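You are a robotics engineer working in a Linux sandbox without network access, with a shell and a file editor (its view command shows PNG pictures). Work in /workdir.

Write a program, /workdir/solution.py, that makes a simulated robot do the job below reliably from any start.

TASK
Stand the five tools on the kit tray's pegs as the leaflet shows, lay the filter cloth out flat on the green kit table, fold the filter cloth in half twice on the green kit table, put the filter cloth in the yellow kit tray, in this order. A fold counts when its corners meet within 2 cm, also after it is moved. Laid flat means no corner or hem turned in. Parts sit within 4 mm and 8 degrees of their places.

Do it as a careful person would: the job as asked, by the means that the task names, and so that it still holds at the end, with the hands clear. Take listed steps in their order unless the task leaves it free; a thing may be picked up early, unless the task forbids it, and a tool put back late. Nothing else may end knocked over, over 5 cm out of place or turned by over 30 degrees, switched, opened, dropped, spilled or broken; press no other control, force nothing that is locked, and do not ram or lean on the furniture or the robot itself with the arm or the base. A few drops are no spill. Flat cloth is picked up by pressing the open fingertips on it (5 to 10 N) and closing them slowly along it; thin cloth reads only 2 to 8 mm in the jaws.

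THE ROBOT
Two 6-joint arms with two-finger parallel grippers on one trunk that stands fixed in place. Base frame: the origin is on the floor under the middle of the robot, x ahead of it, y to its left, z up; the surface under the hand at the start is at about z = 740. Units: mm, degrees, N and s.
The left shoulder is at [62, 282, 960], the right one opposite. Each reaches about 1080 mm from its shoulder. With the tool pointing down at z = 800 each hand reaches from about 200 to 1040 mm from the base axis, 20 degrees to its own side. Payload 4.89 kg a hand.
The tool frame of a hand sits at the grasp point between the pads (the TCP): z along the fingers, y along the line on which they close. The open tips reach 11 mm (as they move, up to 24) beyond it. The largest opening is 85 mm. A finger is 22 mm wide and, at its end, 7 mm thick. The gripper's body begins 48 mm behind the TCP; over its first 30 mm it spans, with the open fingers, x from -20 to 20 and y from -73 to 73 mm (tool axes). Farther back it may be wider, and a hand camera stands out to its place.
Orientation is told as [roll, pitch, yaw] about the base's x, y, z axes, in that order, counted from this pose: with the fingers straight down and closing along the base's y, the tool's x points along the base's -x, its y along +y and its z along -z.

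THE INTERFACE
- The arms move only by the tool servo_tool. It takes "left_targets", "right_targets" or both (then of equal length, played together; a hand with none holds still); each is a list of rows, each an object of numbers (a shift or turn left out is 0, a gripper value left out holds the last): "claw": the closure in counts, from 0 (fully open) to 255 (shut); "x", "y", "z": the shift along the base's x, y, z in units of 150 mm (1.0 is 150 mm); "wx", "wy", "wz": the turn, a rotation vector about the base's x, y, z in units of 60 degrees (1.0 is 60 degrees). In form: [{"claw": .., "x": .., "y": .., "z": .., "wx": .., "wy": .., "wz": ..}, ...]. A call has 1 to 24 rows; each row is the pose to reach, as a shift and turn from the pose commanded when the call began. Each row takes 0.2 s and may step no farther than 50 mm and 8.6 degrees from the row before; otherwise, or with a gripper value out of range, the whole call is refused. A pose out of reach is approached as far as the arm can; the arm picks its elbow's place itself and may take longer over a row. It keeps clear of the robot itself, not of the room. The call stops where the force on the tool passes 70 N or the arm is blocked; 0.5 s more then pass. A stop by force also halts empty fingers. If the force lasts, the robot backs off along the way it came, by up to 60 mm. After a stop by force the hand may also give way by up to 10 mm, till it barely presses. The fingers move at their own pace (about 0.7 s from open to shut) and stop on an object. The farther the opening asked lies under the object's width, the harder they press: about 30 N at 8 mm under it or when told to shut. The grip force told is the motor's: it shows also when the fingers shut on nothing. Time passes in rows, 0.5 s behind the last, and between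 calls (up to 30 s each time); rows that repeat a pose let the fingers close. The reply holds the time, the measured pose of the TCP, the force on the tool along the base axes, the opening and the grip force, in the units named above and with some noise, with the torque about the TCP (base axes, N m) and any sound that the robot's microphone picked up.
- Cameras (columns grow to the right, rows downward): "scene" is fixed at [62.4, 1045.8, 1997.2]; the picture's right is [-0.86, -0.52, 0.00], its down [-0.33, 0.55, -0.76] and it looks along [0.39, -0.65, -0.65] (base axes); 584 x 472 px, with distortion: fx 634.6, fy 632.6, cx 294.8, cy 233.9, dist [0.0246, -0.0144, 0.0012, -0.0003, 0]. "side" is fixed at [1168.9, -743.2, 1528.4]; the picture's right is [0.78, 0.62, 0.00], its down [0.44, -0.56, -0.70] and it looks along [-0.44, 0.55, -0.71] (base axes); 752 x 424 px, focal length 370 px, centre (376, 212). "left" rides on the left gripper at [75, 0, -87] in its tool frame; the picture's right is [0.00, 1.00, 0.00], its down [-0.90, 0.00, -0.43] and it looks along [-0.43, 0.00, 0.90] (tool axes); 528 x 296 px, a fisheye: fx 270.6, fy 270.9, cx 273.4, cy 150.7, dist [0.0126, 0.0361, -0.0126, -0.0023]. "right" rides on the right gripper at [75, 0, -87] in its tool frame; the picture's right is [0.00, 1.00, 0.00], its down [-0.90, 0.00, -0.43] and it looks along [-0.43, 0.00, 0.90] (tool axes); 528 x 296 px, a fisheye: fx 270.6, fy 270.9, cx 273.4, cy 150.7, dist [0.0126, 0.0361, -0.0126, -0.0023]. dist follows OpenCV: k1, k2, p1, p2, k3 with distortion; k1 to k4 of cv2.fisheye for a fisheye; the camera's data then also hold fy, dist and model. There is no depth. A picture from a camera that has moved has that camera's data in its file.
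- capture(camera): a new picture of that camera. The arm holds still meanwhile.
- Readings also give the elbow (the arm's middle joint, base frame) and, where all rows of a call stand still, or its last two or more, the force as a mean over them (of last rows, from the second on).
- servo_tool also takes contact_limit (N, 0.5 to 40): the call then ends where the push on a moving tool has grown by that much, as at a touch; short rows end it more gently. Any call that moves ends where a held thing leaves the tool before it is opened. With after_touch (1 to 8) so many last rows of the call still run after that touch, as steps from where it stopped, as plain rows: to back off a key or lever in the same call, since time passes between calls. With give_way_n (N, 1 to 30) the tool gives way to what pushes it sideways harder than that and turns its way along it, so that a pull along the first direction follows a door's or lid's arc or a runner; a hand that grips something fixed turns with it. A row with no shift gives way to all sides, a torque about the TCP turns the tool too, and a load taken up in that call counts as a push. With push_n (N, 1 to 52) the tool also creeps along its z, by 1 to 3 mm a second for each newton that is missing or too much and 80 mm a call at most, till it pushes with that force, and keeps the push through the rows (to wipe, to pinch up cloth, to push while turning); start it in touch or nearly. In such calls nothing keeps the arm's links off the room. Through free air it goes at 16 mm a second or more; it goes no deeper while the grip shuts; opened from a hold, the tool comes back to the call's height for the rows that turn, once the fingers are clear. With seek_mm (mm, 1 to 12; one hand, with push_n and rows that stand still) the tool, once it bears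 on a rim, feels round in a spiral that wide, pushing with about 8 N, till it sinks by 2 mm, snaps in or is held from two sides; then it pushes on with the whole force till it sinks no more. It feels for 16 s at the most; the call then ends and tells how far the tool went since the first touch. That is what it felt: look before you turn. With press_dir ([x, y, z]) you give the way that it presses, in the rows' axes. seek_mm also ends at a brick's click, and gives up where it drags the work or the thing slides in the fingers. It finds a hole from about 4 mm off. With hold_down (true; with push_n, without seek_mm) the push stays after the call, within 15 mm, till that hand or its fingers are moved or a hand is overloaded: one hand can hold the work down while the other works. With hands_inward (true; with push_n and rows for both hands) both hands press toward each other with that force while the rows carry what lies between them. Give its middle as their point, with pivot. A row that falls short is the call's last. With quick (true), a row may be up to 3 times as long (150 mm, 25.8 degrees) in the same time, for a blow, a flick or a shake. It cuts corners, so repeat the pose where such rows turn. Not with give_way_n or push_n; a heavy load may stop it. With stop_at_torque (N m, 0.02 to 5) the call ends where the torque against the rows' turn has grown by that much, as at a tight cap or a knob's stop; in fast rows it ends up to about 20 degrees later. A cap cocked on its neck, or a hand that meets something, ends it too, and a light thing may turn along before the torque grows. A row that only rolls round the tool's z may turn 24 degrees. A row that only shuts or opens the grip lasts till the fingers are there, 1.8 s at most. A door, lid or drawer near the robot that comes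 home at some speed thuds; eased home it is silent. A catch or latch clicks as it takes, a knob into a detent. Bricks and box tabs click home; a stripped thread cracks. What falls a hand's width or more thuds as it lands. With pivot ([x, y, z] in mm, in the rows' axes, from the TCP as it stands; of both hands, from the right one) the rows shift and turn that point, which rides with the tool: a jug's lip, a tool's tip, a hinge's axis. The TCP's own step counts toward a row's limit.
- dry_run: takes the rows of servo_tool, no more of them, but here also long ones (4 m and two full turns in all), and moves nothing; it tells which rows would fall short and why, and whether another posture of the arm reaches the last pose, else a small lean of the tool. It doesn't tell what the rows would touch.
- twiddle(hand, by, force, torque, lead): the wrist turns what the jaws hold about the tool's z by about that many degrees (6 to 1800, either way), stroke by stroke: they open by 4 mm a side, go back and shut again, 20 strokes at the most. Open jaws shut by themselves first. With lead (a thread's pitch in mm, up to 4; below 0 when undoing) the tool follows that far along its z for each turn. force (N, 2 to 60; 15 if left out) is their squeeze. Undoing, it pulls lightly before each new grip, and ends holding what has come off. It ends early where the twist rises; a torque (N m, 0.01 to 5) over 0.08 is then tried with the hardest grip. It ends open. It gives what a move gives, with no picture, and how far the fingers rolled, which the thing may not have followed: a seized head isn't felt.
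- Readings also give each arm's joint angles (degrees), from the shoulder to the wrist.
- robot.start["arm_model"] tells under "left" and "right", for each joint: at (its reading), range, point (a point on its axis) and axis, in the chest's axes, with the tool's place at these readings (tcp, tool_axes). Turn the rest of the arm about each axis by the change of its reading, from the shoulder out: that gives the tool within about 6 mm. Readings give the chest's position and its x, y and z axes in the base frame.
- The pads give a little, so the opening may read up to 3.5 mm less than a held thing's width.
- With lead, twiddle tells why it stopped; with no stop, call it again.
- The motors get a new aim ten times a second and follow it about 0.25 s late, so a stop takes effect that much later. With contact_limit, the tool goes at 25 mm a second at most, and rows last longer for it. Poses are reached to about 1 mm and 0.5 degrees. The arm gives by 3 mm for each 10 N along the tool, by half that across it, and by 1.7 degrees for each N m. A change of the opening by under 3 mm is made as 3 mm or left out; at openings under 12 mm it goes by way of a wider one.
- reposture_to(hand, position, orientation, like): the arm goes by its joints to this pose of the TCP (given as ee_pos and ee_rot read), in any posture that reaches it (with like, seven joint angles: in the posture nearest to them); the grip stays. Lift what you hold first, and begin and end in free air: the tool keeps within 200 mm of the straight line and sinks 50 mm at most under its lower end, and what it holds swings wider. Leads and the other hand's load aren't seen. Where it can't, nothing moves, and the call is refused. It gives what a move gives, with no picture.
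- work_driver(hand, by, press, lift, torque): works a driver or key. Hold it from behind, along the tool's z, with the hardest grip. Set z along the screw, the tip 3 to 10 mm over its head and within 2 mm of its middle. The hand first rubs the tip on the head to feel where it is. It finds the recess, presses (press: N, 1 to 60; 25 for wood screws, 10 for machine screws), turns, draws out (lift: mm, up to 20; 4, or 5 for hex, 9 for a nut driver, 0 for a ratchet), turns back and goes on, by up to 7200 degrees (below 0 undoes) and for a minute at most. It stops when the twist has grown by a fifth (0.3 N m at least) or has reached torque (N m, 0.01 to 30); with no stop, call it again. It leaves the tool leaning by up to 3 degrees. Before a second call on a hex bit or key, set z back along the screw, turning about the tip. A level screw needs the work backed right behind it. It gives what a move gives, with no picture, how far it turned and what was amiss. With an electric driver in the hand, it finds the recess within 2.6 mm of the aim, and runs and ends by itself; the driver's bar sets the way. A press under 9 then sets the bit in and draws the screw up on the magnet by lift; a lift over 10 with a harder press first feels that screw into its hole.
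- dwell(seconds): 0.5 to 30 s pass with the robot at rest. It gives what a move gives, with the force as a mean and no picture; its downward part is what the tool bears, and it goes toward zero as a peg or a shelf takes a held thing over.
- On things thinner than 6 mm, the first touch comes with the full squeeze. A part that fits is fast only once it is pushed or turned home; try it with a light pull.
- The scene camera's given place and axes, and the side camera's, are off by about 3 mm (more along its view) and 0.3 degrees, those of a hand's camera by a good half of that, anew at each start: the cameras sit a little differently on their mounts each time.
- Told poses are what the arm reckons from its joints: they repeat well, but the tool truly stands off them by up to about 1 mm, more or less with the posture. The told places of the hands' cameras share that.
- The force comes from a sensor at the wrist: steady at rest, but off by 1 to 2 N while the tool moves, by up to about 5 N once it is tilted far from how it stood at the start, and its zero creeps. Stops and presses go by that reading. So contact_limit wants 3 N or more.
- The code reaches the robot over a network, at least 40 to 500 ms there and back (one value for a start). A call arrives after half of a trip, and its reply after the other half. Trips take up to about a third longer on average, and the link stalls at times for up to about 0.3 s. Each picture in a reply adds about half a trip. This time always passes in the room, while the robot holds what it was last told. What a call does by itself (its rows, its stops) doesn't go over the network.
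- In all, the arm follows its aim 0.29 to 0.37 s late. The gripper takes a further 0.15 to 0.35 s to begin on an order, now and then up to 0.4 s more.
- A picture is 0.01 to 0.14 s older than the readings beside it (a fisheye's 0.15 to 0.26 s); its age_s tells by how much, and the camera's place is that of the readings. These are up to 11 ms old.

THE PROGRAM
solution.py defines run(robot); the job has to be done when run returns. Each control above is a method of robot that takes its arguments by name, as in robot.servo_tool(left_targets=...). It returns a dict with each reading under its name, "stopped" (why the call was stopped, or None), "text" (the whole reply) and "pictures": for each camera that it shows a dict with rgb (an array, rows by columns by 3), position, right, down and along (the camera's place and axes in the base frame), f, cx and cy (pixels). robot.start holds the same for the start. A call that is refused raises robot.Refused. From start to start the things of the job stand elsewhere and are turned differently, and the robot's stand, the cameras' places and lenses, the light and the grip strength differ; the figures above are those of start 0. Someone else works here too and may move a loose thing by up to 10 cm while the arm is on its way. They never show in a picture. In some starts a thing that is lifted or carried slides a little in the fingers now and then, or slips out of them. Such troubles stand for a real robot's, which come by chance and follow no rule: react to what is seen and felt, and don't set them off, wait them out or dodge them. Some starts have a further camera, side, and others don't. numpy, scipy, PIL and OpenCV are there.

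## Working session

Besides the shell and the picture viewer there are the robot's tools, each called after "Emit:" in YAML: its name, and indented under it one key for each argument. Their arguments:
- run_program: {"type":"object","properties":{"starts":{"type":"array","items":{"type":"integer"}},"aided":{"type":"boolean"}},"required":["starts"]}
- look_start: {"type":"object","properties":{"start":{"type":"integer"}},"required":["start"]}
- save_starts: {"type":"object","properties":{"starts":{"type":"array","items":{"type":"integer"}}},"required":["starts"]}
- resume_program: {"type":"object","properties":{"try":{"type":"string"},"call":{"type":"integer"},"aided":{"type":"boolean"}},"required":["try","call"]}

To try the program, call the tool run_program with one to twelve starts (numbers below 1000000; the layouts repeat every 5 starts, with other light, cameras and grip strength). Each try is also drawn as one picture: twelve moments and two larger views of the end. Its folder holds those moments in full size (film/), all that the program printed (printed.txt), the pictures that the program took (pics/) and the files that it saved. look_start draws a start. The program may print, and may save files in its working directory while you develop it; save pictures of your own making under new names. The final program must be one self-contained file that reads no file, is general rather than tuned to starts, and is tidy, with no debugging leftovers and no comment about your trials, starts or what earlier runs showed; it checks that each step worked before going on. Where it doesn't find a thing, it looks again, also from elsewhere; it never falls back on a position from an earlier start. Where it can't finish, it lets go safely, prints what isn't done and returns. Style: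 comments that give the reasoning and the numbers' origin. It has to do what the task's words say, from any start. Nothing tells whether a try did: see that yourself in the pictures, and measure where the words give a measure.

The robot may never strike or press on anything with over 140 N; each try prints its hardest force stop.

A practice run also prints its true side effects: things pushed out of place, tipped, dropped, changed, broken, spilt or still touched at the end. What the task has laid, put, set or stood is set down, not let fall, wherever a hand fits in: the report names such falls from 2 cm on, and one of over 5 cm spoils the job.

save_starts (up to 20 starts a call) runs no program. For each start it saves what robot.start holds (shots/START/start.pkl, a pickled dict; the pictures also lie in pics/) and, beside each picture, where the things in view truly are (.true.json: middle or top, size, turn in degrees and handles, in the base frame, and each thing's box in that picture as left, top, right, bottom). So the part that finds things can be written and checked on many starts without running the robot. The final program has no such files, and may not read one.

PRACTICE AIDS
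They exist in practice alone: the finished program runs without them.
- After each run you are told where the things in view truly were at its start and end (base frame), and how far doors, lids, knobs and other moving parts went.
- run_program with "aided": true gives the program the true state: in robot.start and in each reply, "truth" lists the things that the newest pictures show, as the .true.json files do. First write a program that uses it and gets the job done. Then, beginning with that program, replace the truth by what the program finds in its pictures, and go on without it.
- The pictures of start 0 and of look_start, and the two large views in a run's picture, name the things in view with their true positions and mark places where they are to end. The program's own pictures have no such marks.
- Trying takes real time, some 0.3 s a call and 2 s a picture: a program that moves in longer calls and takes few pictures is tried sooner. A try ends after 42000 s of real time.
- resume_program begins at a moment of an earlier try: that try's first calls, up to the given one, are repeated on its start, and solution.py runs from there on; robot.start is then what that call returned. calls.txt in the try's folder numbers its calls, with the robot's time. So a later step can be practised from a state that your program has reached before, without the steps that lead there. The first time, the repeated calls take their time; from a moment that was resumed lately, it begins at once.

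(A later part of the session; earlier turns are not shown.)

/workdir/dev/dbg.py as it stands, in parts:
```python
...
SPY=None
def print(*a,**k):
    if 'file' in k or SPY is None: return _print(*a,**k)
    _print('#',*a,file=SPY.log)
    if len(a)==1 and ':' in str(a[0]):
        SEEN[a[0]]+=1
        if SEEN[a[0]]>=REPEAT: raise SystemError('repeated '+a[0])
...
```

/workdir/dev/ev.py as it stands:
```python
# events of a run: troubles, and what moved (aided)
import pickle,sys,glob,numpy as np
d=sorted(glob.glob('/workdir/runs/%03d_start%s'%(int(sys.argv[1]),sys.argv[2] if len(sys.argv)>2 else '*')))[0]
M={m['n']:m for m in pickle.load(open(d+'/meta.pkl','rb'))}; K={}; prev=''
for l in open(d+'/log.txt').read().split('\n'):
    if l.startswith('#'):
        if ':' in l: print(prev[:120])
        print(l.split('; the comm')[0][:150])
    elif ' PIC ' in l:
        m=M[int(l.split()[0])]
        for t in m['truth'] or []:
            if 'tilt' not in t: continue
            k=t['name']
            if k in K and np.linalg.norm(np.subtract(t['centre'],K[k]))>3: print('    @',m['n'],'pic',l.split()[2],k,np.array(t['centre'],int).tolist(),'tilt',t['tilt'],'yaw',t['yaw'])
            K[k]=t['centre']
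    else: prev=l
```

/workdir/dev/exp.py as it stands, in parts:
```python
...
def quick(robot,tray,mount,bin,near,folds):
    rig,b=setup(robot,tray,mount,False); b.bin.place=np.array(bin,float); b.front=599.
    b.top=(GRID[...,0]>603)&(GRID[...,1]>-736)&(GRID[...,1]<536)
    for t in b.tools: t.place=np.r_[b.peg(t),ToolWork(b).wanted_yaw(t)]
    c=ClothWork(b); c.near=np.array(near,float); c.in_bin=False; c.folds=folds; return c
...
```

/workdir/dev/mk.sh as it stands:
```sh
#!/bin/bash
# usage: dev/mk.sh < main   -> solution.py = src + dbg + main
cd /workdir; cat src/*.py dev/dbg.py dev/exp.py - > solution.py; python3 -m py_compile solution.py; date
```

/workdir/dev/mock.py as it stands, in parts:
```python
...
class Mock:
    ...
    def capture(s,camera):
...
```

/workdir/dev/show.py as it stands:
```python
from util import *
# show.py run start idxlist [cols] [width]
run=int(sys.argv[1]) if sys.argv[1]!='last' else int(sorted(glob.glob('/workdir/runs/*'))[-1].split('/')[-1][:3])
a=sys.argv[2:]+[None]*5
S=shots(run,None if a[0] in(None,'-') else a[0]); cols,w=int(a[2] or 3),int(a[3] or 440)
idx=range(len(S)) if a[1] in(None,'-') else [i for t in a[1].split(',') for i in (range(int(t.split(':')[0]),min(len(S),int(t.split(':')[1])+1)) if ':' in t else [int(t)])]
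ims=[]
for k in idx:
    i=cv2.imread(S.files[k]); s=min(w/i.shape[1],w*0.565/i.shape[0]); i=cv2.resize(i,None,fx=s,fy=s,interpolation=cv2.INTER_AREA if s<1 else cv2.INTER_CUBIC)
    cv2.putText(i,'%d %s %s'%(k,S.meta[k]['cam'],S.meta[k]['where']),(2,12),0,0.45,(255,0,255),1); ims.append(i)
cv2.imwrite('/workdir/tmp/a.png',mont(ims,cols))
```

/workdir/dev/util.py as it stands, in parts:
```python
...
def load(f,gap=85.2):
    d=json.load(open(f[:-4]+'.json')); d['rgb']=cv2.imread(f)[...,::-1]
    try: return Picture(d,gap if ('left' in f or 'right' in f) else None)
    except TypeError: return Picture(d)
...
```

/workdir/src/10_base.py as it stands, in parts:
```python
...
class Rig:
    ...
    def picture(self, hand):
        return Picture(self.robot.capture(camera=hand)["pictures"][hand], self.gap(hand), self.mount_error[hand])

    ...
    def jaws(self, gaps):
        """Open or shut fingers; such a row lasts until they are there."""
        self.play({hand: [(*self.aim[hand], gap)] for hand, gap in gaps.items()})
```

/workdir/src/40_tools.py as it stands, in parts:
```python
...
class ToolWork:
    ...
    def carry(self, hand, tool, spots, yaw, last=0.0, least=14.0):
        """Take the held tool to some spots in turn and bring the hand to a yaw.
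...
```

```bash
cd /workdir; sed -n '/dusting brush peg/,$p' runs/071_start24/log.txt | cut -c1-190 | head -75
```

```text
# dusting brush peg [-0.6 -0.8]
73 t125/129 feel_onto_peg<put_on_peg R [917.4,-422.8,115.0] [0,-25,90] F[-4,0,-1] g55.2/31
74 t128/133 feel_onto_peg<put_on_peg R [917.5,-423.1,74.2] [0,-25,90] F[-4,0,0] g55.2/31 stopped in row 13 (right hand): TOUCH
# tap (0, 0) 4.2000000000000455
75 t130/134 jaws<let_go R [917.5,-423.1,74.1] [0,-25,90] F[-4,0,-1] g65.2/0
76 t131/134 let_go<put_on_peg R [917.3,-423.0,125.0] [0,-25,90] F[-4,1,-2] g65.2/0
77 t136/138 pick<put_on_peg R [641.3,195.6,113.9] [0,-10,77] F[-2,0,0] g85.2/0
78 PIC 14 right pick<put_on_peg
79 t138/140 pick<put_on_peg R [644.1,211.4,110.0] [0,-10,77] F[-2,0,0] g56.4/0
80 t140/142 pick<put_on_peg R [643.8,211.3,60.1] [0,-10,77] F[-1,0,0] g56.4/0
81 t142/144 jaws<pick R [643.8,211.2,59.6] [0,-10,77] F[-1,0,0] g32.9/2 stopped in row 1 (right hand): the held thing left the tool
82 t144/146 carry<put_on_peg R [694.5,215.0,77.5] [0,-10,78] F[-2,0,0] g27.1/17 stopped in row 4 (right hand): the held thing left the tool
# stepped adaptor: stopped in row 4 (right hand): the held thing left the tool; the commanded pose is now the measured one
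83 t145/147 carry<set_down R [701.4,215.0,82.5] [0,-10,78] F[-2,1,0] g31.2/0 stopped in row 2 (right hand): the held thing left the tool
# stepped adaptor: stopped in row 2 (right hand): the held thing left the tool; the commanded pose is now the measured one
84 t146/148 jaws<withdraw R [701.3,215.1,82.3] [0,-10,78] F[-2,1,-1] g43.2/0
85 t148/150 withdraw<recover R [700.0,206.3,169.9] [0,-10,78] F[-2,0,-1] g43.2/0
86 t152/152 look_over<survey L [730.6,199.7,289.8] [0,10,0] F[1,1,0] g85.2/0 R [730.0,-420.4,289.8] [0,10,0] F[0,0,0] g84.8/0
87 PIC 15 left look_over<survey
88 PIC 16 right look_over<survey
89 t154/156 look_over<survey L [770.6,380.1,270.1] [0,10,0] F[1,0,0] g85.2/0 R [700.2,-89.3,269.5] [0,10,0] F[0,0,0] g84.8/0
90 PIC 17 left look_over<survey
91 PIC 18 right look_over<survey
92 t159/162 pick<put_on_peg L [580.9,459.6,249.9] [0,0,0] F[1,0,1] g85.2/0 R [685.1,198.7,113.7] [0,-10,75] F[-2,0,0] g84.8/0
93 PIC 19 right pick<put_on_peg
94 t160/164 pick<put_on_peg R [688.0,211.9,109.8] [0,-10,75] F[-1,0,0] g55.9/0
95 t163/166 pick<put_on_peg R [688.1,211.8,59.8] [0,-10,75] F[-2,0,0] g55.9/0
96 t164/168 jaws<pick R [688.1,211.8,60.0] [0,-10,75] F[-2,0,0] g32.4/4
97 t168/172 carry<put_on_peg R [831.0,37.3,73.8] [0,-10,81] F[-1,0,0] g30.8/0 stopped in row 13 (right hand): the held thing left the tool
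# stepped adaptor: stopped in row 13 (right hand): the held thing left the tool; the commanded pose is now the measured one
98 t169/173 jaws<withdraw R [831.1,37.3,73.9] [0,-10,81] F[-1,1,0] g42.8/0
99 t171/175 withdraw<recover R [829.2,29.0,169.4] [0,-10,81] F[-2,0,-1] g42.8/0
100 t174/177 look_over<survey L [730.8,199.3,289.3] [0,10,0] F[0,0,0] g85.2/0 R [730.1,-420.6,290.1] [0,10,0] F[0,0,1] g85.2/0
101 PIC 20 left look_over<survey
102 PIC 21 right look_over<survey
103 t177/180 look_over<survey L [771.0,380.1,269.1] [0,10,0] F[0,0,0] g85.2/0 R [700.2,-89.2,270.0] [0,10,0] F[0,0,1] g85.2/0
104 PIC 22 left look_over<survey
105 PIC 23 right look_over<survey
106 t180/185 park<pick L [580.4,459.6,249.6] [0,0,0] F[0,0,0] g85.2/0
107 t182/186 pick<put_on_peg R [780.3,83.6,114.6] [0,0,20] F[0,0,0] g85.2/0
108 PIC 24 right pick<put_on_peg
# stepped adaptor: the stepped adaptor is no longer where it was
109 t183/188 jaws<withdraw R [780.5,83.5,114.2] [0,0,20] F[0,0,0] g85.2/0
110 t184/189 withdraw<recover R [781.0,83.4,174.2] [0,0,20] F[0,0,-1] g85.2/0
111 t188/192 look_over<survey L [730.7,199.2,290.0] [0,10,0] F[0,0,0] g85.2/0 R [729.9,-418.9,290.2] [0,10,0] F[0,0,1] g85.2/0
112 PIC 25 left look_over<survey
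113 PIC 26 right look_over<survey
114 t192/195 look_over<survey L [770.7,379.6,271.1] [0,10,0] F[0,0,0] g85.2/0 R [700.3,-89.7,269.7] [0,10,0] F[0,0,1] g85.2/0
115 PIC 27 left look_over<survey
116 PIC 28 right look_over<survey
117 t195/199 pick<put_on_peg L [579.5,459.9,249.5] [0,0,0] F[1,0,0] g85.2/0 R [769.6,78.7,114.7] [0,-10,20] F[0,1,0] g85.2/0
118 PIC 29 right pick<put_on_peg
# stepped adaptor: the stepped adaptor is no longer where it was
119 t196/201 jaws<withdraw R [769.6,78.1,114.0] [0,-10,20] F[-1,0,0] g85.2/0
120 t197/202 withdraw<recover R [761.7,75.6,172.8] [0,-10,20] F[-1,0,-1] g85.2/0
121 t201/205 look_over<survey L [729.7,200.4,289.8] [0,10,0] F[0,0,0] g85.2/0 R [730.0,-418.3,290.0] [0,10,0] F[0,-1,0] g85.2/0
122 PIC 30 left look_over<survey
123 PIC 31 right look_over<survey
124 t204/209 look_over<survey L [770.1,379.0,268.9] [0,10,0] F[0,0,0] g85.2/0 R [699.8,-90.3,270.1] [0,10,0] F[0,0,0] g85.2/0
125 PIC 32 left look_over<survey
126 PIC 33 right look_over<survey
127 t208/215 park<pick L [580.2,460.6,249.0] [0,0,0] F[1,0,1] g85.2/0
128 t210/216 pick<put_on_peg R [768.0,81.6,113.7] [0,-10,20] F[0,0,0] g85.2/0
129 PIC 34 right pick<put_on_peg
# stepped adaptor: the stepped adaptor is no longer where it was
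130 t211/218 jaws<withdraw R [768.4,81.4,113.6] [0,-10,20] F[-1,0,-1] g85.2/0
131 t213/219 withdraw<recover R [759.6,78.4,172.6] [0,-10,20] F[-1,0,-1] g85.2/0
132 t217/222 look_over<survey L [729.9,201.2,288.8] [0,10,0] F[0,0,0] g85.2/0 R [730.4,-418.3,289.6] [0,10,0] F[0,0,0] g85.2/0
133 PIC 35 left look_over<survey
134 PIC 36 right look_over<survey
135 t220/225 look_over<survey L [769.7,378.4,270.0] [0,10,0] F[0,0,0] g85.2/0 R [699.8,-92.1,270.7] [0,10,0] F[0,0,1] g85.2/0
136 PIC 37 left look_over<survey
137 PIC 38 right look_over<survey
138 t224/230 park<pick L [579.8,458.2,250.4] [0,0,0] F[1,0,0] g85.2/0
139 t225/231 pick<put_on_peg R [775.0,80.4,113.7] [0,-5,20] F[0,1,0] g85.2/0
```

```bash
cd /workdir/dev; python3 show.py 71 24 20,22,23,24,29,34 2 660
```

```text
(no output)
```

View /workdir/tmp/a.png

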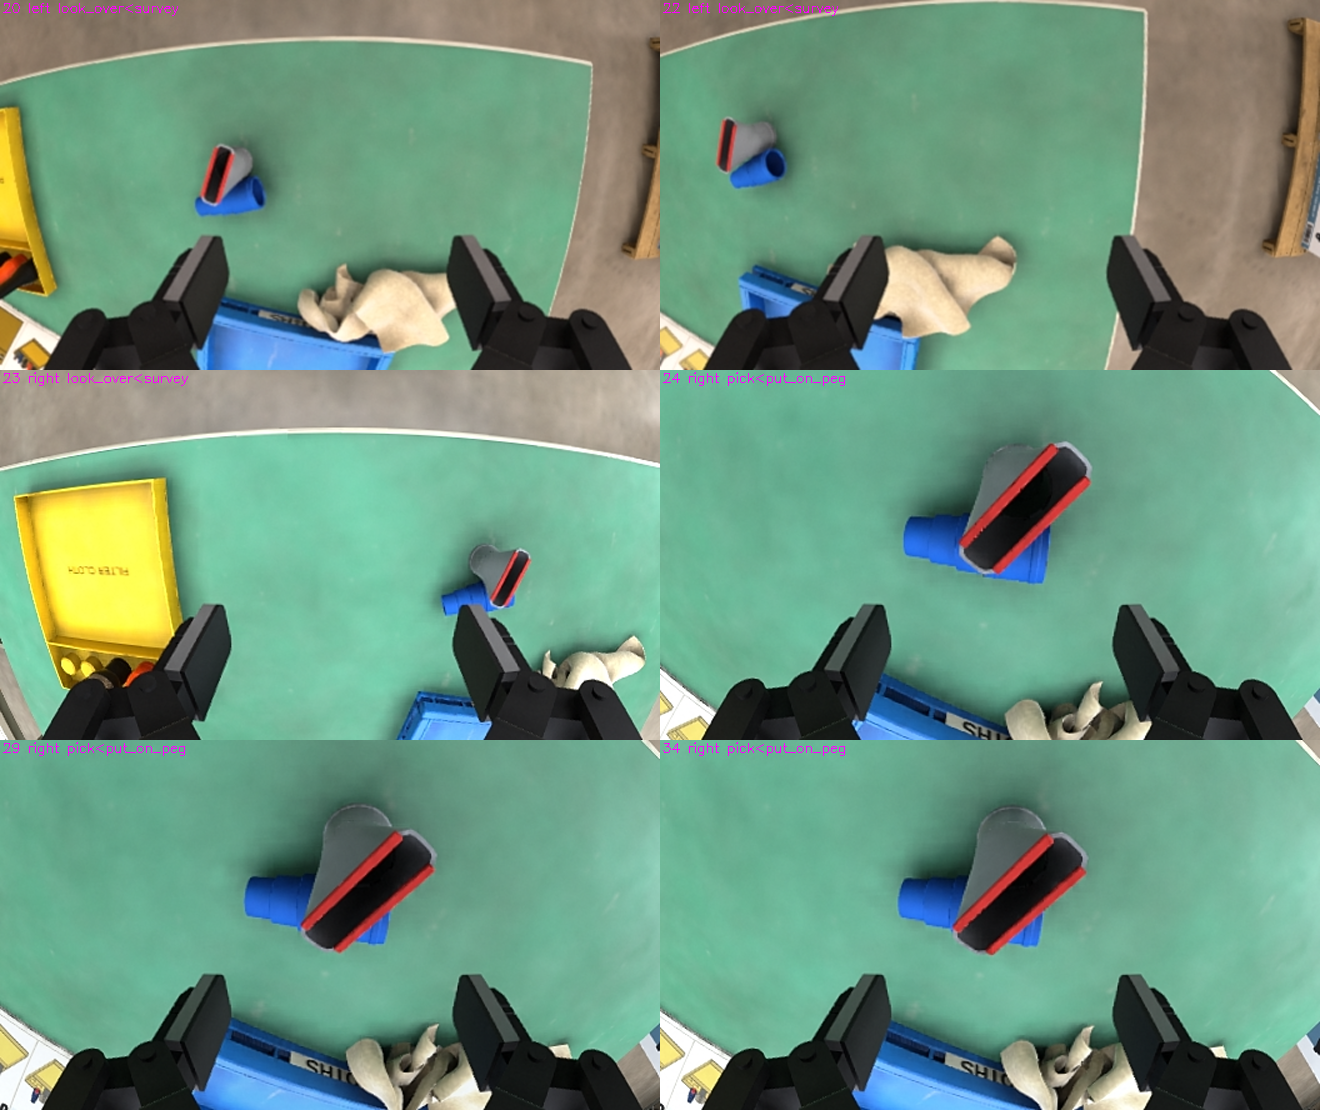

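```bash
cd /workdir; ls dev; for d in runs/0[0-9][0-9]_start*; do f=$d/log.txt; [ -f $f ] || continue; n=$(grep -c "jaws<pick" $f); [ $n -gt 0 ] || continue; echo "== $d lifts $n"; grep -E "^[0-9]+ .*(carry|feel_onto).*(left the tool)" $f | cut -c1-120; done 2>/dev/null | tail -90
```

```text
base0.py
c2.sh
c3.sh
c4.sh
c5.sh
cl.sh
dbg.py
ed.py
ev.py
exp.py
ik.py
m.py
m2.py
m3.py
m4.py
m5.py
m6.py
mk.sh
mock.py
mont.py
show.py
snag.py
t1.py
t_cls.py
t_find.py
util.py
whole.sh
zoom.py
== runs/008_start4 lifts 2
32 t64/152 carry<put_on_peg R [843.3,-298.7,160.1] [0,0,90] F[-1,1,0] g0.0 stopped in row 7 (right hand): the held thing
== runs/009_start0 lifts 21
95 t161/625 carry<set_down L [708.9,217.3,166.5] [0,0,-15] F[0,0,0] g6.0 stopped in row 6 (left hand): the held thing le
249 t387/1747 carry<put_on_peg R [842.3,-451.4,107.8] [0,0,90] F[0,0,0] g0.0 stopped in row 14 (right hand): the held th
291 t454/2005 carry<put_on_peg R [824.6,-435.1,107.8] [0,0,90] F[0,0,0] g0.0 stopped in row 14 (right hand): the held th
379 t632/2820 carry<put_on_peg R [755.7,-230.5,108.6] [0,0,90] F[0,0,0] g0.0 stopped in row 6 (right hand): the held thi
458 t782/3505 carry<set_down L [720.4,-120.2,98.2] [0,1,2] F[0,1,-1] g0.0 stopped in row 11 (left hand): the held thing 
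507 t860/3784 carry<put_on_peg R [732.2,-271.3,126.2] [0,0,-5] F[0,0,0] g0.0 stopped in row 7 (right hand): the held thi
538 t911/3946 carry<put_on_peg R [730.1,-269.6,126.7] [0,0,-14] F[0,0,0] g0.0 heard: thud stopped in row 7 (right hand):
== runs/010_start3 lifts 9
== runs/024_start5 lifts 12
27 t55/157 carry<put_on_peg R [846.2,-245.9,151.5] [0,0,90] F[1,0,0] g0.0 stopped in row 10 (right hand): the held thing
== runs/026_start5 lifts 1
== runs/027_start5 lifts 4
13 t197/113 carry<put_on_peg R [761.8,-207.7,77.4] [0,0,88] F[1,1,0] g30.7/0 stopped in row 18 (right hand): the held th
== runs/029_start6 lifts 6
== runs/033_start7 lifts 6
== runs/041_start8 lifts 9
39 t77/288 carry<put_on_peg R [828.2,-83.2,113.5] [0,-10,80] F[0,0,1] g0.0/31 stopped in row 20 (right hand): the held t
110 t210/666 carry<put_on_peg R [732.5,-319.3,131.7] [0,0,0] F[0,1,1] g0.0/34 stopped in row 18 (right hand): the held t
== runs/042_start9 lifts 7
62 t122/454 carry<put_on_peg R [833.2,91.3,73.2] [0,-15,92] F[1,0,0] g31.2/0 stopped in row 12 (right hand): the held th
== runs/051_start12 lifts 6
== runs/052_start17 lifts 7
54 t110/144 carry<put_on_peg R [816.2,-270.6,120.1] [0,-15,88] F[0,0,-1] g44.8/0 stopped in row 24 (right hand): the hel
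115 t209/291 carry<put_on_peg R [732.0,-140.1,90.9] [0,0,9] F[0,0,0] g0.0/21 stopped in row 12 (right hand): the held th
== runs/053_start13 lifts 6
== runs/053_start22 lifts 6
== runs/068_start10 lifts 7
== runs/069_start11 lifts 6
== runs/069_start14 lifts 5
67 t128/111 feel_onto_peg<put_on_peg R [919.1,-475.8,68.9] [0,-10,90] F[1,0,2] g38.1/14 stopped in row 5 (right hand): t
== runs/071_start24 lifts 6
82 t144/146 carry<put_on_peg R [694.5,215.0,77.5] [0,-10,78] F[-2,0,0] g27.1/17 stopped in row 4 (right hand): the held 
83 t145/147 carry<set_down R [701.4,215.0,82.5] [0,-10,78] F[-2,1,0] g31.2/0 stopped in row 2 (right hand): the held thi
97 t168/172 carry<put_on_peg R [831.0,37.3,73.8] [0,-10,81] F[-1,0,0] g30.8/0 stopped in row 13 (right hand): the held t
```

```bash
cd /workdir; grep -n -E "jaws<pick|carry<|feel_onto|^# " runs/024_start5/log.txt | tail -32 | cut -c1-170; sed -n 1,60p runs/071_start24/log.txt | grep -E "jaws<pick|carry<|^#" | cut -c1-170
```

```text
307:# tap (0, 0) 26.899999999999977
308:235 t453/1758 feel_onto_peg<put_on_peg R [918.2,-474.6,90.1] [0,0,90] F[1,0,0] g22.9
309:236 t455/1765 feel_onto_peg<put_on_peg R [918.3,-474.8,86.7] [0,0,90] F[0,0,2] g22.9 stopped in row 3 (right hand): TOUCH
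310:# tap (1.6, 0) 26.700000000000045
311:237 t456/1772 feel_onto_peg<put_on_peg R [918.4,-478.5,90.0] [0,0,90] F[0,1,1] g22.9
312:238 t458/1780 feel_onto_peg<put_on_peg R [918.3,-478.4,86.6] [0,0,90] F[0,1,1] g22.9 stopped in row 3 (right hand): TOUCH
313:# tap (-1.6, 0) 26.600000000000023
314:239 t459/1788 feel_onto_peg<put_on_peg R [918.4,-476.0,89.4] [0,0,90] F[0,0,0] g22.9
315:240 t460/1796 feel_onto_peg<put_on_peg R [918.4,-475.9,86.6] [0,0,90] F[0,0,1] g22.9 stopped in row 4 (right hand): TOUCH
316:# tap (0.8, 1.4) 26.600000000000023
317:241 t462/1803 feel_onto_peg<put_on_peg R [920.1,-476.9,89.0] [0,0,90] F[0,0,0] g22.4
318:242 t463/1811 feel_onto_peg<put_on_peg R [919.4,-477.9,86.7] [0,0,90] F[0,1,1] g22.9 stopped in row 3 (right hand): TOUCH
319:# tap (-0.8, -1.4) 26.700000000000045
320:243 t465/1818 feel_onto_peg<put_on_peg R [920.8,-475.5,89.4] [0,0,90] F[1,1,0] g22.4
321:244 t466/1826 feel_onto_peg<put_on_peg R [921.1,-475.0,86.7] [0,0,90] F[0,1,1] g22.9 stopped in row 4 (right hand): TOUCH
322:# tap (0.8, -1.4) 26.700000000000045
323:245 t467/1833 feel_onto_peg<put_on_peg R [916.8,-477.6,89.6] [0,0,90] F[0,0,0] g22.4
324:246 t469/1840 feel_onto_peg<put_on_peg R [917.0,-477.5,86.3] [0,0,90] F[-1,2,1] g22.4 stopped in row 3 (right hand): TOUCH
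325:# tap (-0.8, 1.4) 26.299999999999955
326:247 t470/1845 feel_onto_peg<put_on_peg R [918.8,-473.8,89.2] [0,0,90] F[0,0,0] g22.4
327:248 t472/1854 feel_onto_peg<put_on_peg R [918.8,-473.9,86.3] [0,0,90] F[0,1,2] g22.9 stopped in row 3 (right hand): TOUCH
328:# tap (3.2, 0) 26.299999999999955
329:249 t473/1861 feel_onto_peg<put_on_peg R [919.1,-480.1,89.0] [0,0,90] F[0,2,0] g22.4
330:250 t475/1870 feel_onto_peg<put_on_peg R [918.7,-479.8,84.9] [0,0,90] F[0,0,1] g22.4 stopped in row 4 (right hand): TOUCH
331:# tap (-3.2, 0) 24.899999999999977
332:# stepped adaptor: the stepped adaptor does not go onto its peg
333:251 t480/1896 carry<set_down R [780.0,-79.4,82.1] [0,0,90] F[1,0,0] g22.1
339:# stepped adaptor: the stepped adaptor is no longer where it was
356:# stepped adaptor: the fingers missed the fallen stepped adaptor
373:# stepped adaptor: the fingers missed the fallen stepped adaptor
390:# stepped adaptor: the fingers missed the fallen stepped adaptor
407:# stepped adaptor: the fingers missed the fallen stepped adaptor
17 t28/27 jaws<pick L [818.2,349.4,108.0] [0,0,64] F[0,0,0] g13.9/32
18 t33/33 carry<set_down L [779.2,-79.7,122.4] [0,0,90] F[0,0,0] g13.9/32
26 t48/46 jaws<pick R [778.2,-77.2,108.2] [0,0,91] F[0,0,0] g13.9/32
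27 t51/50 carry<put_on_peg R [842.8,-299.8,161.9] [0,0,90] F[0,0,0] g12.8/32
# crevice tool seat [ 2.8 -7.8] 0.9029163886273751
# crevice tool peg [-0.1 -1.8]
# tap (0, 0) 42.200000000000045
# tap (1.6, 0) 42.299999999999955
# tap (-1.6, 0) 40.10000000000002
# tap (0.8, 1.4) 42.39999999999998
# tap (-0.8, -1.4) 39.799999999999955
# tap (0.8, -1.4) 42.200000000000045
# tap (-0.8, 1.4) 39.89999999999998
# tap (3.2, 0) 42.60000000000002
# tap (-3.2, 0) 17.5
```

```bash
cd /workdir; for d in 027_start5 041_start8 042_start9 052_start17; do echo == $d; grep -A22 -E "^[0-9]+ .*carry.*left the tool" runs/$d/log.txt | grep -E "left the tool|raise_fallen|pick<" | grep -v "^#" | cut -c1-130 | awk '/left the tool/{c=0} c++<2'; python3 dev/ev.py ${d%%_*} ${d##*start} 2>/dev/null | grep "@" | grep -v "tilt 0 " | head -5; done; sed -n 78,84p runs/071_start24/calls.txt; python3 - <<'E'
import pickle
m=pickle.load(open('/workdir/runs/071_start24/meta.pkl','rb')); print(m[19]['mount'])
E
```

```text
== 027_start5
13 t197/113 carry<put_on_peg R [761.8,-207.7,77.4] [0,0,88] F[1,1,0] g30.7/0 stopped in row 18 (right hand): the held thing left t
18 t206/148 pick<put_on_peg R [779.7,-79.7,114.7] [0,0,86] F[0,0,1] g85.3/0
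    @ 19 pic 5 stepped adaptor [805, -69, 759] tilt 98 yaw -9.0
== 041_start8
39 t77/288 carry<put_on_peg R [828.2,-83.2,113.5] [0,-10,80] F[0,0,1] g0.0/31 stopped in row 20 (right hand): the held thing left 
48 t92/352 pick<put_on_peg L [580.7,459.8,250.0] [0,0,0] F[0,0,0] g85.1/0 R [798.6,-13.2,135.5] [0,0,89] F[0,-1,0] g85.1/0
    @ 54 pic 16 blower cone [843, -345, 843] tilt 1 yaw -87.0
    @ 70 pic 20 dusting brush [843, -406, 829] tilt 7 yaw 0.0
    @ 125 pic 32 upholstery tool [943, -587, 826] tilt 1 yaw -93.0
== 042_start9
62 t122/454 carry<put_on_peg R [833.2,91.3,73.2] [0,-15,92] F[1,0,0] g31.2/0 stopped in row 12 (right hand): the held thing left t
71 t138/492 raise_fallen<stand L [825.6,76.5,170.4] [0,0,0] F[0,0,0] g85.1/0 R [600.4,-519.4,250.1] [0,0,0] F[0,0,0] g84.7/0
    @ 40 pic 11 blower cone [844, -346, 846] tilt 1 yaw -49.0
    @ 66 pic 15 stepped adaptor [836, 146, 759] tilt 99 yaw -86.0
    @ 84 pic 21 stepped adaptor [723, -99, 758] tilt 96 yaw -3.0
    @ 124 pic 30 upholstery tool [943, -588, 829] tilt 1 yaw -89.0
== 052_start17
54 t110/144 carry<put_on_peg R [816.2,-270.6,120.1] [0,-15,88] F[0,0,-1] g44.8/0 stopped in row 24 (right hand): the held thing le
115 t209/291 carry<put_on_peg R [732.0,-140.1,90.9] [0,0,9] F[0,0,0] g0.0/21 stopped in row 12 (right hand): the held thing left t
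78 135.9 s capture
79 137.5 s servo_tool
80 140.2 s servo_tool
81 142.4 s servo_tool
82 144.1 s servo_tool
83 145.2 s servo_tool
84 146.4 s servo_tool
[-0.21888919  0.63468907  1.3642677   0.12554047 -0.10666081 -0.04607399]
```

```bash
cd /workdir; cat >> dev/exp.py <<'E'
def base24(robot,at=(688,211.8)):
    c=quick(robot,(805,-425,0),[-0.219,0.635,1.364,0.126,-0.107,-0.046],(1070,120,-14),(900,0),0); b=c.bench
    b.tools[3].place=np.r_[at,0.]; b.tools[4].place=np.array([746,78,68.]); b.heap=(np.array([935,259,0.]),np.array([65,115.]),90.)
    return b,ToolWork(b)
def tr(*names):
    SPY.capture(camera='scene'); print([(t['name'],t['centre'],t.get('tilt')) for t in SPY.truth if any(n in t['name'] for n in names)])
E
dev/mk.sh <<'E'
def run(robot):
    b,w=base24(robot); t=b.tools[3]; rig=b.rig
    rig.jaws({'right':0.0})
    try: w.carry('right',t,[np.array([843.,-451.])],90,last=50)
    except Trouble as e: print('T',e)
    rig.jaws({'right':None}); rig.picture('right'); tr('adaptor','uphol')
E
```

```text
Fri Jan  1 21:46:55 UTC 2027
```

Emit:
resume_program:
  try: "071_start24"
  call: 96
  aided: true

```text
start 24: the program ran to its end; ended at 170 s after 5 calls; force stops 0; side effects: none; picture: runs/072_start24/film.png
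truly, at the start (base frame, mm): crevice tool middle [817.0, 353.0, 807.0], turned -112.0 degrees; blower cone middle [734.0, 161.0, 792.0], turned -83.0 degrees; dusting brush middle [802.0, 238.0, 778.0], turned -73.0 degrees; stepped adaptor middle [644.0, 212.0, 781.0], turned -99.0 degrees; upholstery tool middle [746.0, 78.0, 777.0], turned -112.0 degrees; filter cloth middle [935.0, 259.0, 762.0], its own corners [[880.0, 209.0, 741.0], [946.0, 144.0, 741.0], [991.0, 259.0, 791.0], [870.0, 377.0, 748.0]], 20% lying open; green kit table top [965.0, -100.0, 740.0], turned -90.0 degrees; yellow kit tray top [762.0, -425.0, 744.0], turned -90.0 degrees; kit tray middle [805.0, -425.0, 755.0], turned -90.0 degrees
truly, at the end (base frame, mm): crevice tool middle [917.0, -325.0, 811.0], turned -90.0 degrees; blower cone middle [918.0, -369.0, 796.0], turned -48.0 degrees; dusting brush middle [918.0, -423.0, 782.0], turned -49.0 degrees; stepped adaptor middle [825.0, 191.0, 758.0], turned -61.0 degrees; upholstery tool middle [746.0, 78.0, 777.0], turned -112.0 degrees; filter cloth middle [935.0, 259.0, 762.0], its own corners [[880.0, 209.0, 741.0], [946.0, 144.0, 741.0], [991.0, 259.0, 791.0], [870.0, 377.0, 748.0]], 20% lying open; green kit table top [965.0, -100.0, 740.0], turned -90.0 degrees; yellow kit tray top [762.0, -425.0, 744.0], turned -90.0 degrees; cloth bin middle [1070.0, 120.0, 762.0], turned -104.0 degrees
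```

```bash
cd /workdir; cut -c1-200 runs/072*/log.txt
```

```text
1 t166/2 jaws R [687.9,211.4,60.4] [0,-10,75] F[-2,0,0] g25.2/28
2 t169/6 carry R [827.6,101.4,74.1] [0,-10,79] F[-2,0,-1] g0.0/25 stopped in row 10 (right hand): the held thing left the tool
# T stopped in row 10 (right hand): the held thing left the tool; the commanded pose is now the measured one
3 t170/7 jaws R [827.4,101.5,74.1] [0,-10,79] F[-1,0,0] g0.0/25
4 PIC 0 right  [[880,209,1],[946,144,1],[991,259,51],[870,377,8]] 0.2 72.0
5 PIC 1 scene tr [[880,209,1],[946,144,1],[991,259,51],[870,377,8]] 0.2 72.0
# [('stepped adaptor', [825.0, 191.0, 758.0], 94), ('upholstery tool', [746.0, 78.0, 777.0], 0)]
```

```bash
cd /workdir; dev/mk.sh <<'E'
def run(robot):
    b,w=base24(robot); t=b.tools[3]; rig=b.rig
    f=rig.follow
    def slow(paths,**k):
        pts=paths['right']; print([np.round(p-[0,0,740]).astype(int).tolist() for p,_ in pts])
        return f(paths,**{**k,'speed':65})
    rig.follow=slow
    try: w.carry('right',t,[np.array([843.,-451.])],90,last=50,least=6.0)
    except Trouble as e: print('T',e)
    rig.jaws({'right':None}); rig.picture('right'); tr('adaptor','uphol')
E
```

```text
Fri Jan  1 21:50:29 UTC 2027
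```

Emit:
resume_program:
  try: "071_start24"
  call: 96
  aided: true

```text
start 24: the program ran to its end; ended at 182 s after 6 calls; force stops 0; side effects: wk adaptor is still touched; picture: runs/073_start24/film.png
truly, at the start (base frame, mm): crevice tool middle [817.0, 353.0, 807.0], turned -112.0 degrees; blower cone middle [734.0, 161.0, 792.0], turned -83.0 degrees; dusting brush middle [802.0, 238.0, 778.0], turned -73.0 degrees; stepped adaptor middle [644.0, 212.0, 781.0], turned -99.0 degrees; upholstery tool middle [746.0, 78.0, 777.0], turned -112.0 degrees; filter cloth middle [935.0, 259.0, 762.0], its own corners [[880.0, 209.0, 741.0], [946.0, 144.0, 741.0], [991.0, 259.0, 791.0], [870.0, 377.0, 748.0]], 20% lying open; green kit table top [965.0, -100.0, 740.0], turned -90.0 degrees; yellow kit tray top [762.0, -425.0, 744.0], turned -90.0 degrees; kit tray middle [805.0, -425.0, 755.0], turned -90.0 degrees
truly, at the end (base frame, mm): crevice tool middle [917.0, -325.0, 811.0], turned -90.0 degrees; blower cone middle [918.0, -369.0, 796.0], turned -48.0 degrees; dusting brush middle [918.0, -423.0, 782.0], turned -49.0 degrees; stepped adaptor middle [843.0, -449.0, 831.0], turned -85.0 degrees; upholstery tool middle [746.0, 78.0, 777.0], turned -112.0 degrees; filter cloth middle [935.0, 259.0, 762.0], its own corners [[880.0, 209.0, 741.0], [946.0, 144.0, 741.0], [991.0, 259.0, 791.0], [870.0, 377.0, 748.0]], 20% lying open; green kit table top [965.0, -100.0, 740.0], turned -90.0 degrees; yellow kit tray top [762.0, -425.0, 744.0], turned -90.0 degrees; kit tray middle [805.0, -425.0, 755.0], turned -90.0 degrees; tool kit leaflet middle [1173.0, -359.0, 873.0], turned -108.0 degrees
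```

```bash
cd /workdir; cut -c1-700 runs/073*/log.txt
```

```text
# [[688, 212, 66], [711, 214, 66], [734, 210, 66], [752, 194, 66], [768, 178, 66], [786, 162, 66], [805, 147, 66], [818, 129, 66], [828, 107, 66], [828, 83, 66], [825, 60, 66], [822, 37, 66], [822, 13, 66], [822, -10, 66], [822, -34, 66], [822, -58, 66], [822, -81, 66], [822, -105, 66], [822, -129, 66], [822, -152, 66], [822, -176, 66], [822, -200, 66], [822, -223, 66], [822, -247, 90], [822, -271, 114], [822, -294, 114], [822, -318, 112], [822, -342, 88], [822, -365, 70], [822, -389, 70], [822, -413, 70], [825, -436, 86], [843, -451, 110]]
1 t170/5 slow<carry R [822.0,25.5,65.9] [0,-10,81] F[-2,1,-1] g32.4/3
2 t176/11 slow<carry R [822.1,-246.3,89.9] [0,-10,89] F[-2,1,-1] g32.4/4
3 t181/16 slow<carry R [842.6,-450.2,110.1] [0,-10,90] F[-2,1,-1] g32.4/4
4 t182/17 jaws R [842.5,-450.0,110.0] [0,-10,90] F[-2,1,-1] g32.4/4
5 PIC 0 right  [[880,209,1],[946,144,1],[991,259,51],[870,377,8]] 0.2 72.0
6 PIC 1 scene tr [[880,209,1],[946,144,1],[991,259,51],[870,377,8]] 0.2 72.0
# [('stepped adaptor', [843.0, -449.0, 831.0], 0), ('upholstery tool', [746.0, 78.0, 777.0], 0)]
```

```bash
cd /workdir/dev; cat t_find.py | head -40; cat mock.py | head -80
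```

```text
from util import *
import time
for s in range(0,20):
    P=[load(f'shots/{s}/pics/000_{c}.png') for c in('left','right')]
    T={t['name']:t for f in glob.glob(f'shots/{s}/pics/*.true.json') for t in json.load(open(f))['things']}
    b=Bench(None); b.look_over=lambda c:P
    t=time.time(); b.survey()
    print(s,round(time.time()-t,1),round(b.front),None if b.tray.place is None else b.tray.place.round(),None if b.bin.place is None else b.bin.place.round(),[None if t.place is None else (round(dist(t.place[:2],T[t.name]['centre'][:2])),len(t.place))+(() if t.round else (round(wrap(t.place[2]-T[t.name]['yaw'],90)),)) for t in b.tools])
for n in (2,5,25):
    p=pic(3,n); print([np.round(find_peg(p,from_frame([805,-425,0],g))-from_frame([805,-425,0],g),1).tolist() for g in PEGS])
# kinematic mock: cloth is a flat polygon drawn on a green table; catches typos and reach problems
from util import *
import util
from ik import ik,q0,slack,links
G=Rig.__init__.__globals__
class Mock:
    class Refused(Exception): pass
    def __init__(s,poly):
        s.poly=np.array(poly,float); s.p={h:(PARKED[h][0].copy(),facing(0)) for h in HANDS}; s.g={h:85. for h in HANDS}; s.start=s.state(); s.t=0; s.bench=None; s.v=False; s.q={h:ik(h,*s.p[h],q0(h)) for h in HANDS}
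    def state(s):
        d={'stopped':None}
        for h in HANDS: d.update({h+'_ee_pos':s.p[h][0],h+'_ee_rot':s.p[h][1].as_euler('xyz',degrees=True),h+'_finger_gap':max(s.g[h],3.5),h+'_contact_force':[0,0,0],h+'_grasp_force':20*(s.g[h]<4)})
        return d
    def servo_tool(s,**k):
        import sys
        f=sys._getframe(1); n=[]
        while f:
            if f.f_code.co_name not in('play','follow','move','shift'): n.append(f.f_code.co_name)
            f=f.f_back
        P={}
        for h in HANDS:
            o,r=s.p[h]; P[h]=[]
            for row in k.get(h+'_targets',[]):
                q=(o+150*np.array([row[a] for a in 'xyz']),Rotation.from_rotvec([60*row['w'+a] for a in 'xyz'],degrees=True)*r)
                assert dist(q[0],s.p[h][0])<50.01 and np.degrees((q[1]*s.p[h][1].inv()).magnitude())<8.61,n
                s.p[h]=q; s.g[h]=85.2*(1-row['claw']/255) if 'claw' in row else s.g[h]; P[h].append((*q,s.g[h]))
            if P[h]:
                m=min(reach_margin(h,*q[:2]) for q in P[h]); c=min(clearance(s.bench.obstacles(),*hand_spheres(*q)) for q in P[h])
                if m<0 or c<3 or s.v: print('  ',n[:2],h,'margin %.0f clear %.0f'%(m,c),s.p[h][0]-[0,0,740],s.p[h][1].as_euler('xyz',degrees=True))
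        N=max(map(len,P.values())); s.t+=0.2*N+1
        dm=999; sl={h:np.full(6,999.) for h in HANDS}; low=999
        for i in range(N):
            B=[]
            for h in HANDS:
                pose=P[h][i] if P[h] else (*s.p[h],s.g[h]); s.q[h]=ik(h,*pose[:2],s.q[h]); sl[h]=np.minimum(sl[h],slack(h,s.q[h]))
                (a,ra),(b,rb)=hand_spheres(*pose),links(h,s.q[h]); k=ra<44; B.append((np.vstack([a[k],b]),np.r_[ra[k],rb])); low=min(low,clearance(s.bench.obstacles()+[((999,0,0),np.array([400.,1000]),0)],b,rb))
            (a,ra),(b,rb)=B; dm=min(dm,(np.linalg.norm(a[:,None]-b,axis=-1)-ra[:,None]-rb).min())
        if s.v or dm<25 or low<20 or min(map(min,sl.values()))<4: print('       arms apart %d links clear %d'%(dm,low),*['%s j%d %d'%(h,sl[h].argmin()+1,sl[h].min()) for h in HANDS],n[:2],*[s.q[h].astype(int) for h in HANDS])
        return s.state()
    def capture(s,camera):
        pos,rot=s.p[camera]; A=tool_axes(rot); ax=CAMERA_AXES@A.T
        d=dict(rgb=np.zeros((296,528,3),np.uint8),position=pos+A@CAMERA_IN_TOOL,right=ax[0],down=ax[1],along=ax[2],f=270.,cx=273,cy=150,dist=[0,0,0,0],model='fisheye')
        p=Picture(d,0); xy=p.on_level(np.stack(np.meshgrid(np.arange(528),np.arange(296)),-1),0); im=d['rgb']; im[:]=(130,120,110); im[xy[...,0]>603]=TABLE_RGB
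        m=cv2.fillPoly(np.zeros((2000,2000),np.uint8),[np.round(s.poly+[0,1000]).astype(np.int32)],1); ij=np.clip(np.round(xy+[0,1000]),0,1999).astype(int)
        for b,c in((s.bench.tray,(240,200,40)),(s.bench.bin,(20,90,200))):
            for h in (0,b.height/2,b.height): im[box_distance(b.place,b.half,p.on_level(np.stack(np.meshgrid(np.arange(528),np.arange(296)),-1),h))<0]=c
        im[m[ij[...,1],ij[...,0]]>0]=(210,195,170)
        return {'pictures':{camera:d}}
def world(poly,bin=(963,254,10),tray=(805,-425,0)):
    r=Mock(poly); b=r.bench=Bench(Rig(r)); b.tray.place=np.array(tray,float); b.bin.place=np.array(bin,float); b.front=599.
    b.top=(GRID[...,0]>603)&(GRID[...,1]>-736)&(GRID[...,1]<536)
    for t in b.tools: t.place=np.r_[b.peg(t),ToolWork(b).wanted_yaw(t)]
    c=ClothWork(b); c.near=np.mean(poly,axis=0); c.in_bin=False; return r,c
def rect(x,y,a,b,yaw=0): return from_frame((x,y,yaw),np.array([(1,1),(-1,1),(-1,-1),(1,-1)])*[a/2,b/2])
if __name__=='__main__':
  for bin in ((963,254,10),(932,172,1)):
    for name,poly,folds in (('dogear',[(788+175,-150+146-30),(788+175-30,-150+146),*rect(788,-150,349,291)[1:]],0),('over',rect(750,-130,349,291,8),0),('half',rect(740,100,160,340,10),0),('tri',[(620,0),(640,380),(800,150)],0),
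        ('flat',rect(788,-150,349,291),0),('flat2',rect(759,-105,291,349),0),('once',rect(764,-150,172,292),1),('once2',rect(760,-110,292,172),1),('twice',rect(692,-120,143,172),2)):
        r,c=world(poly,bin); c.folds=folds; print('==',name)
        if folds==1:
            def f(*a,rise=c.hands.rise): r.poly=rect(719,-108,292,172); rise(*a)
            c.hands.rise=f
        for i in range(1+(name=='dogear')): c.advance()
        print('t',int(r.t))
    r,c=world(rect(930,250,120,200),bin); c.in_bin=True; print('== heap'); c.take_heap(); c.lay_in_line(); c.bench.gauge_box(c.bench.bin); print(c.bench.bin.place)
```

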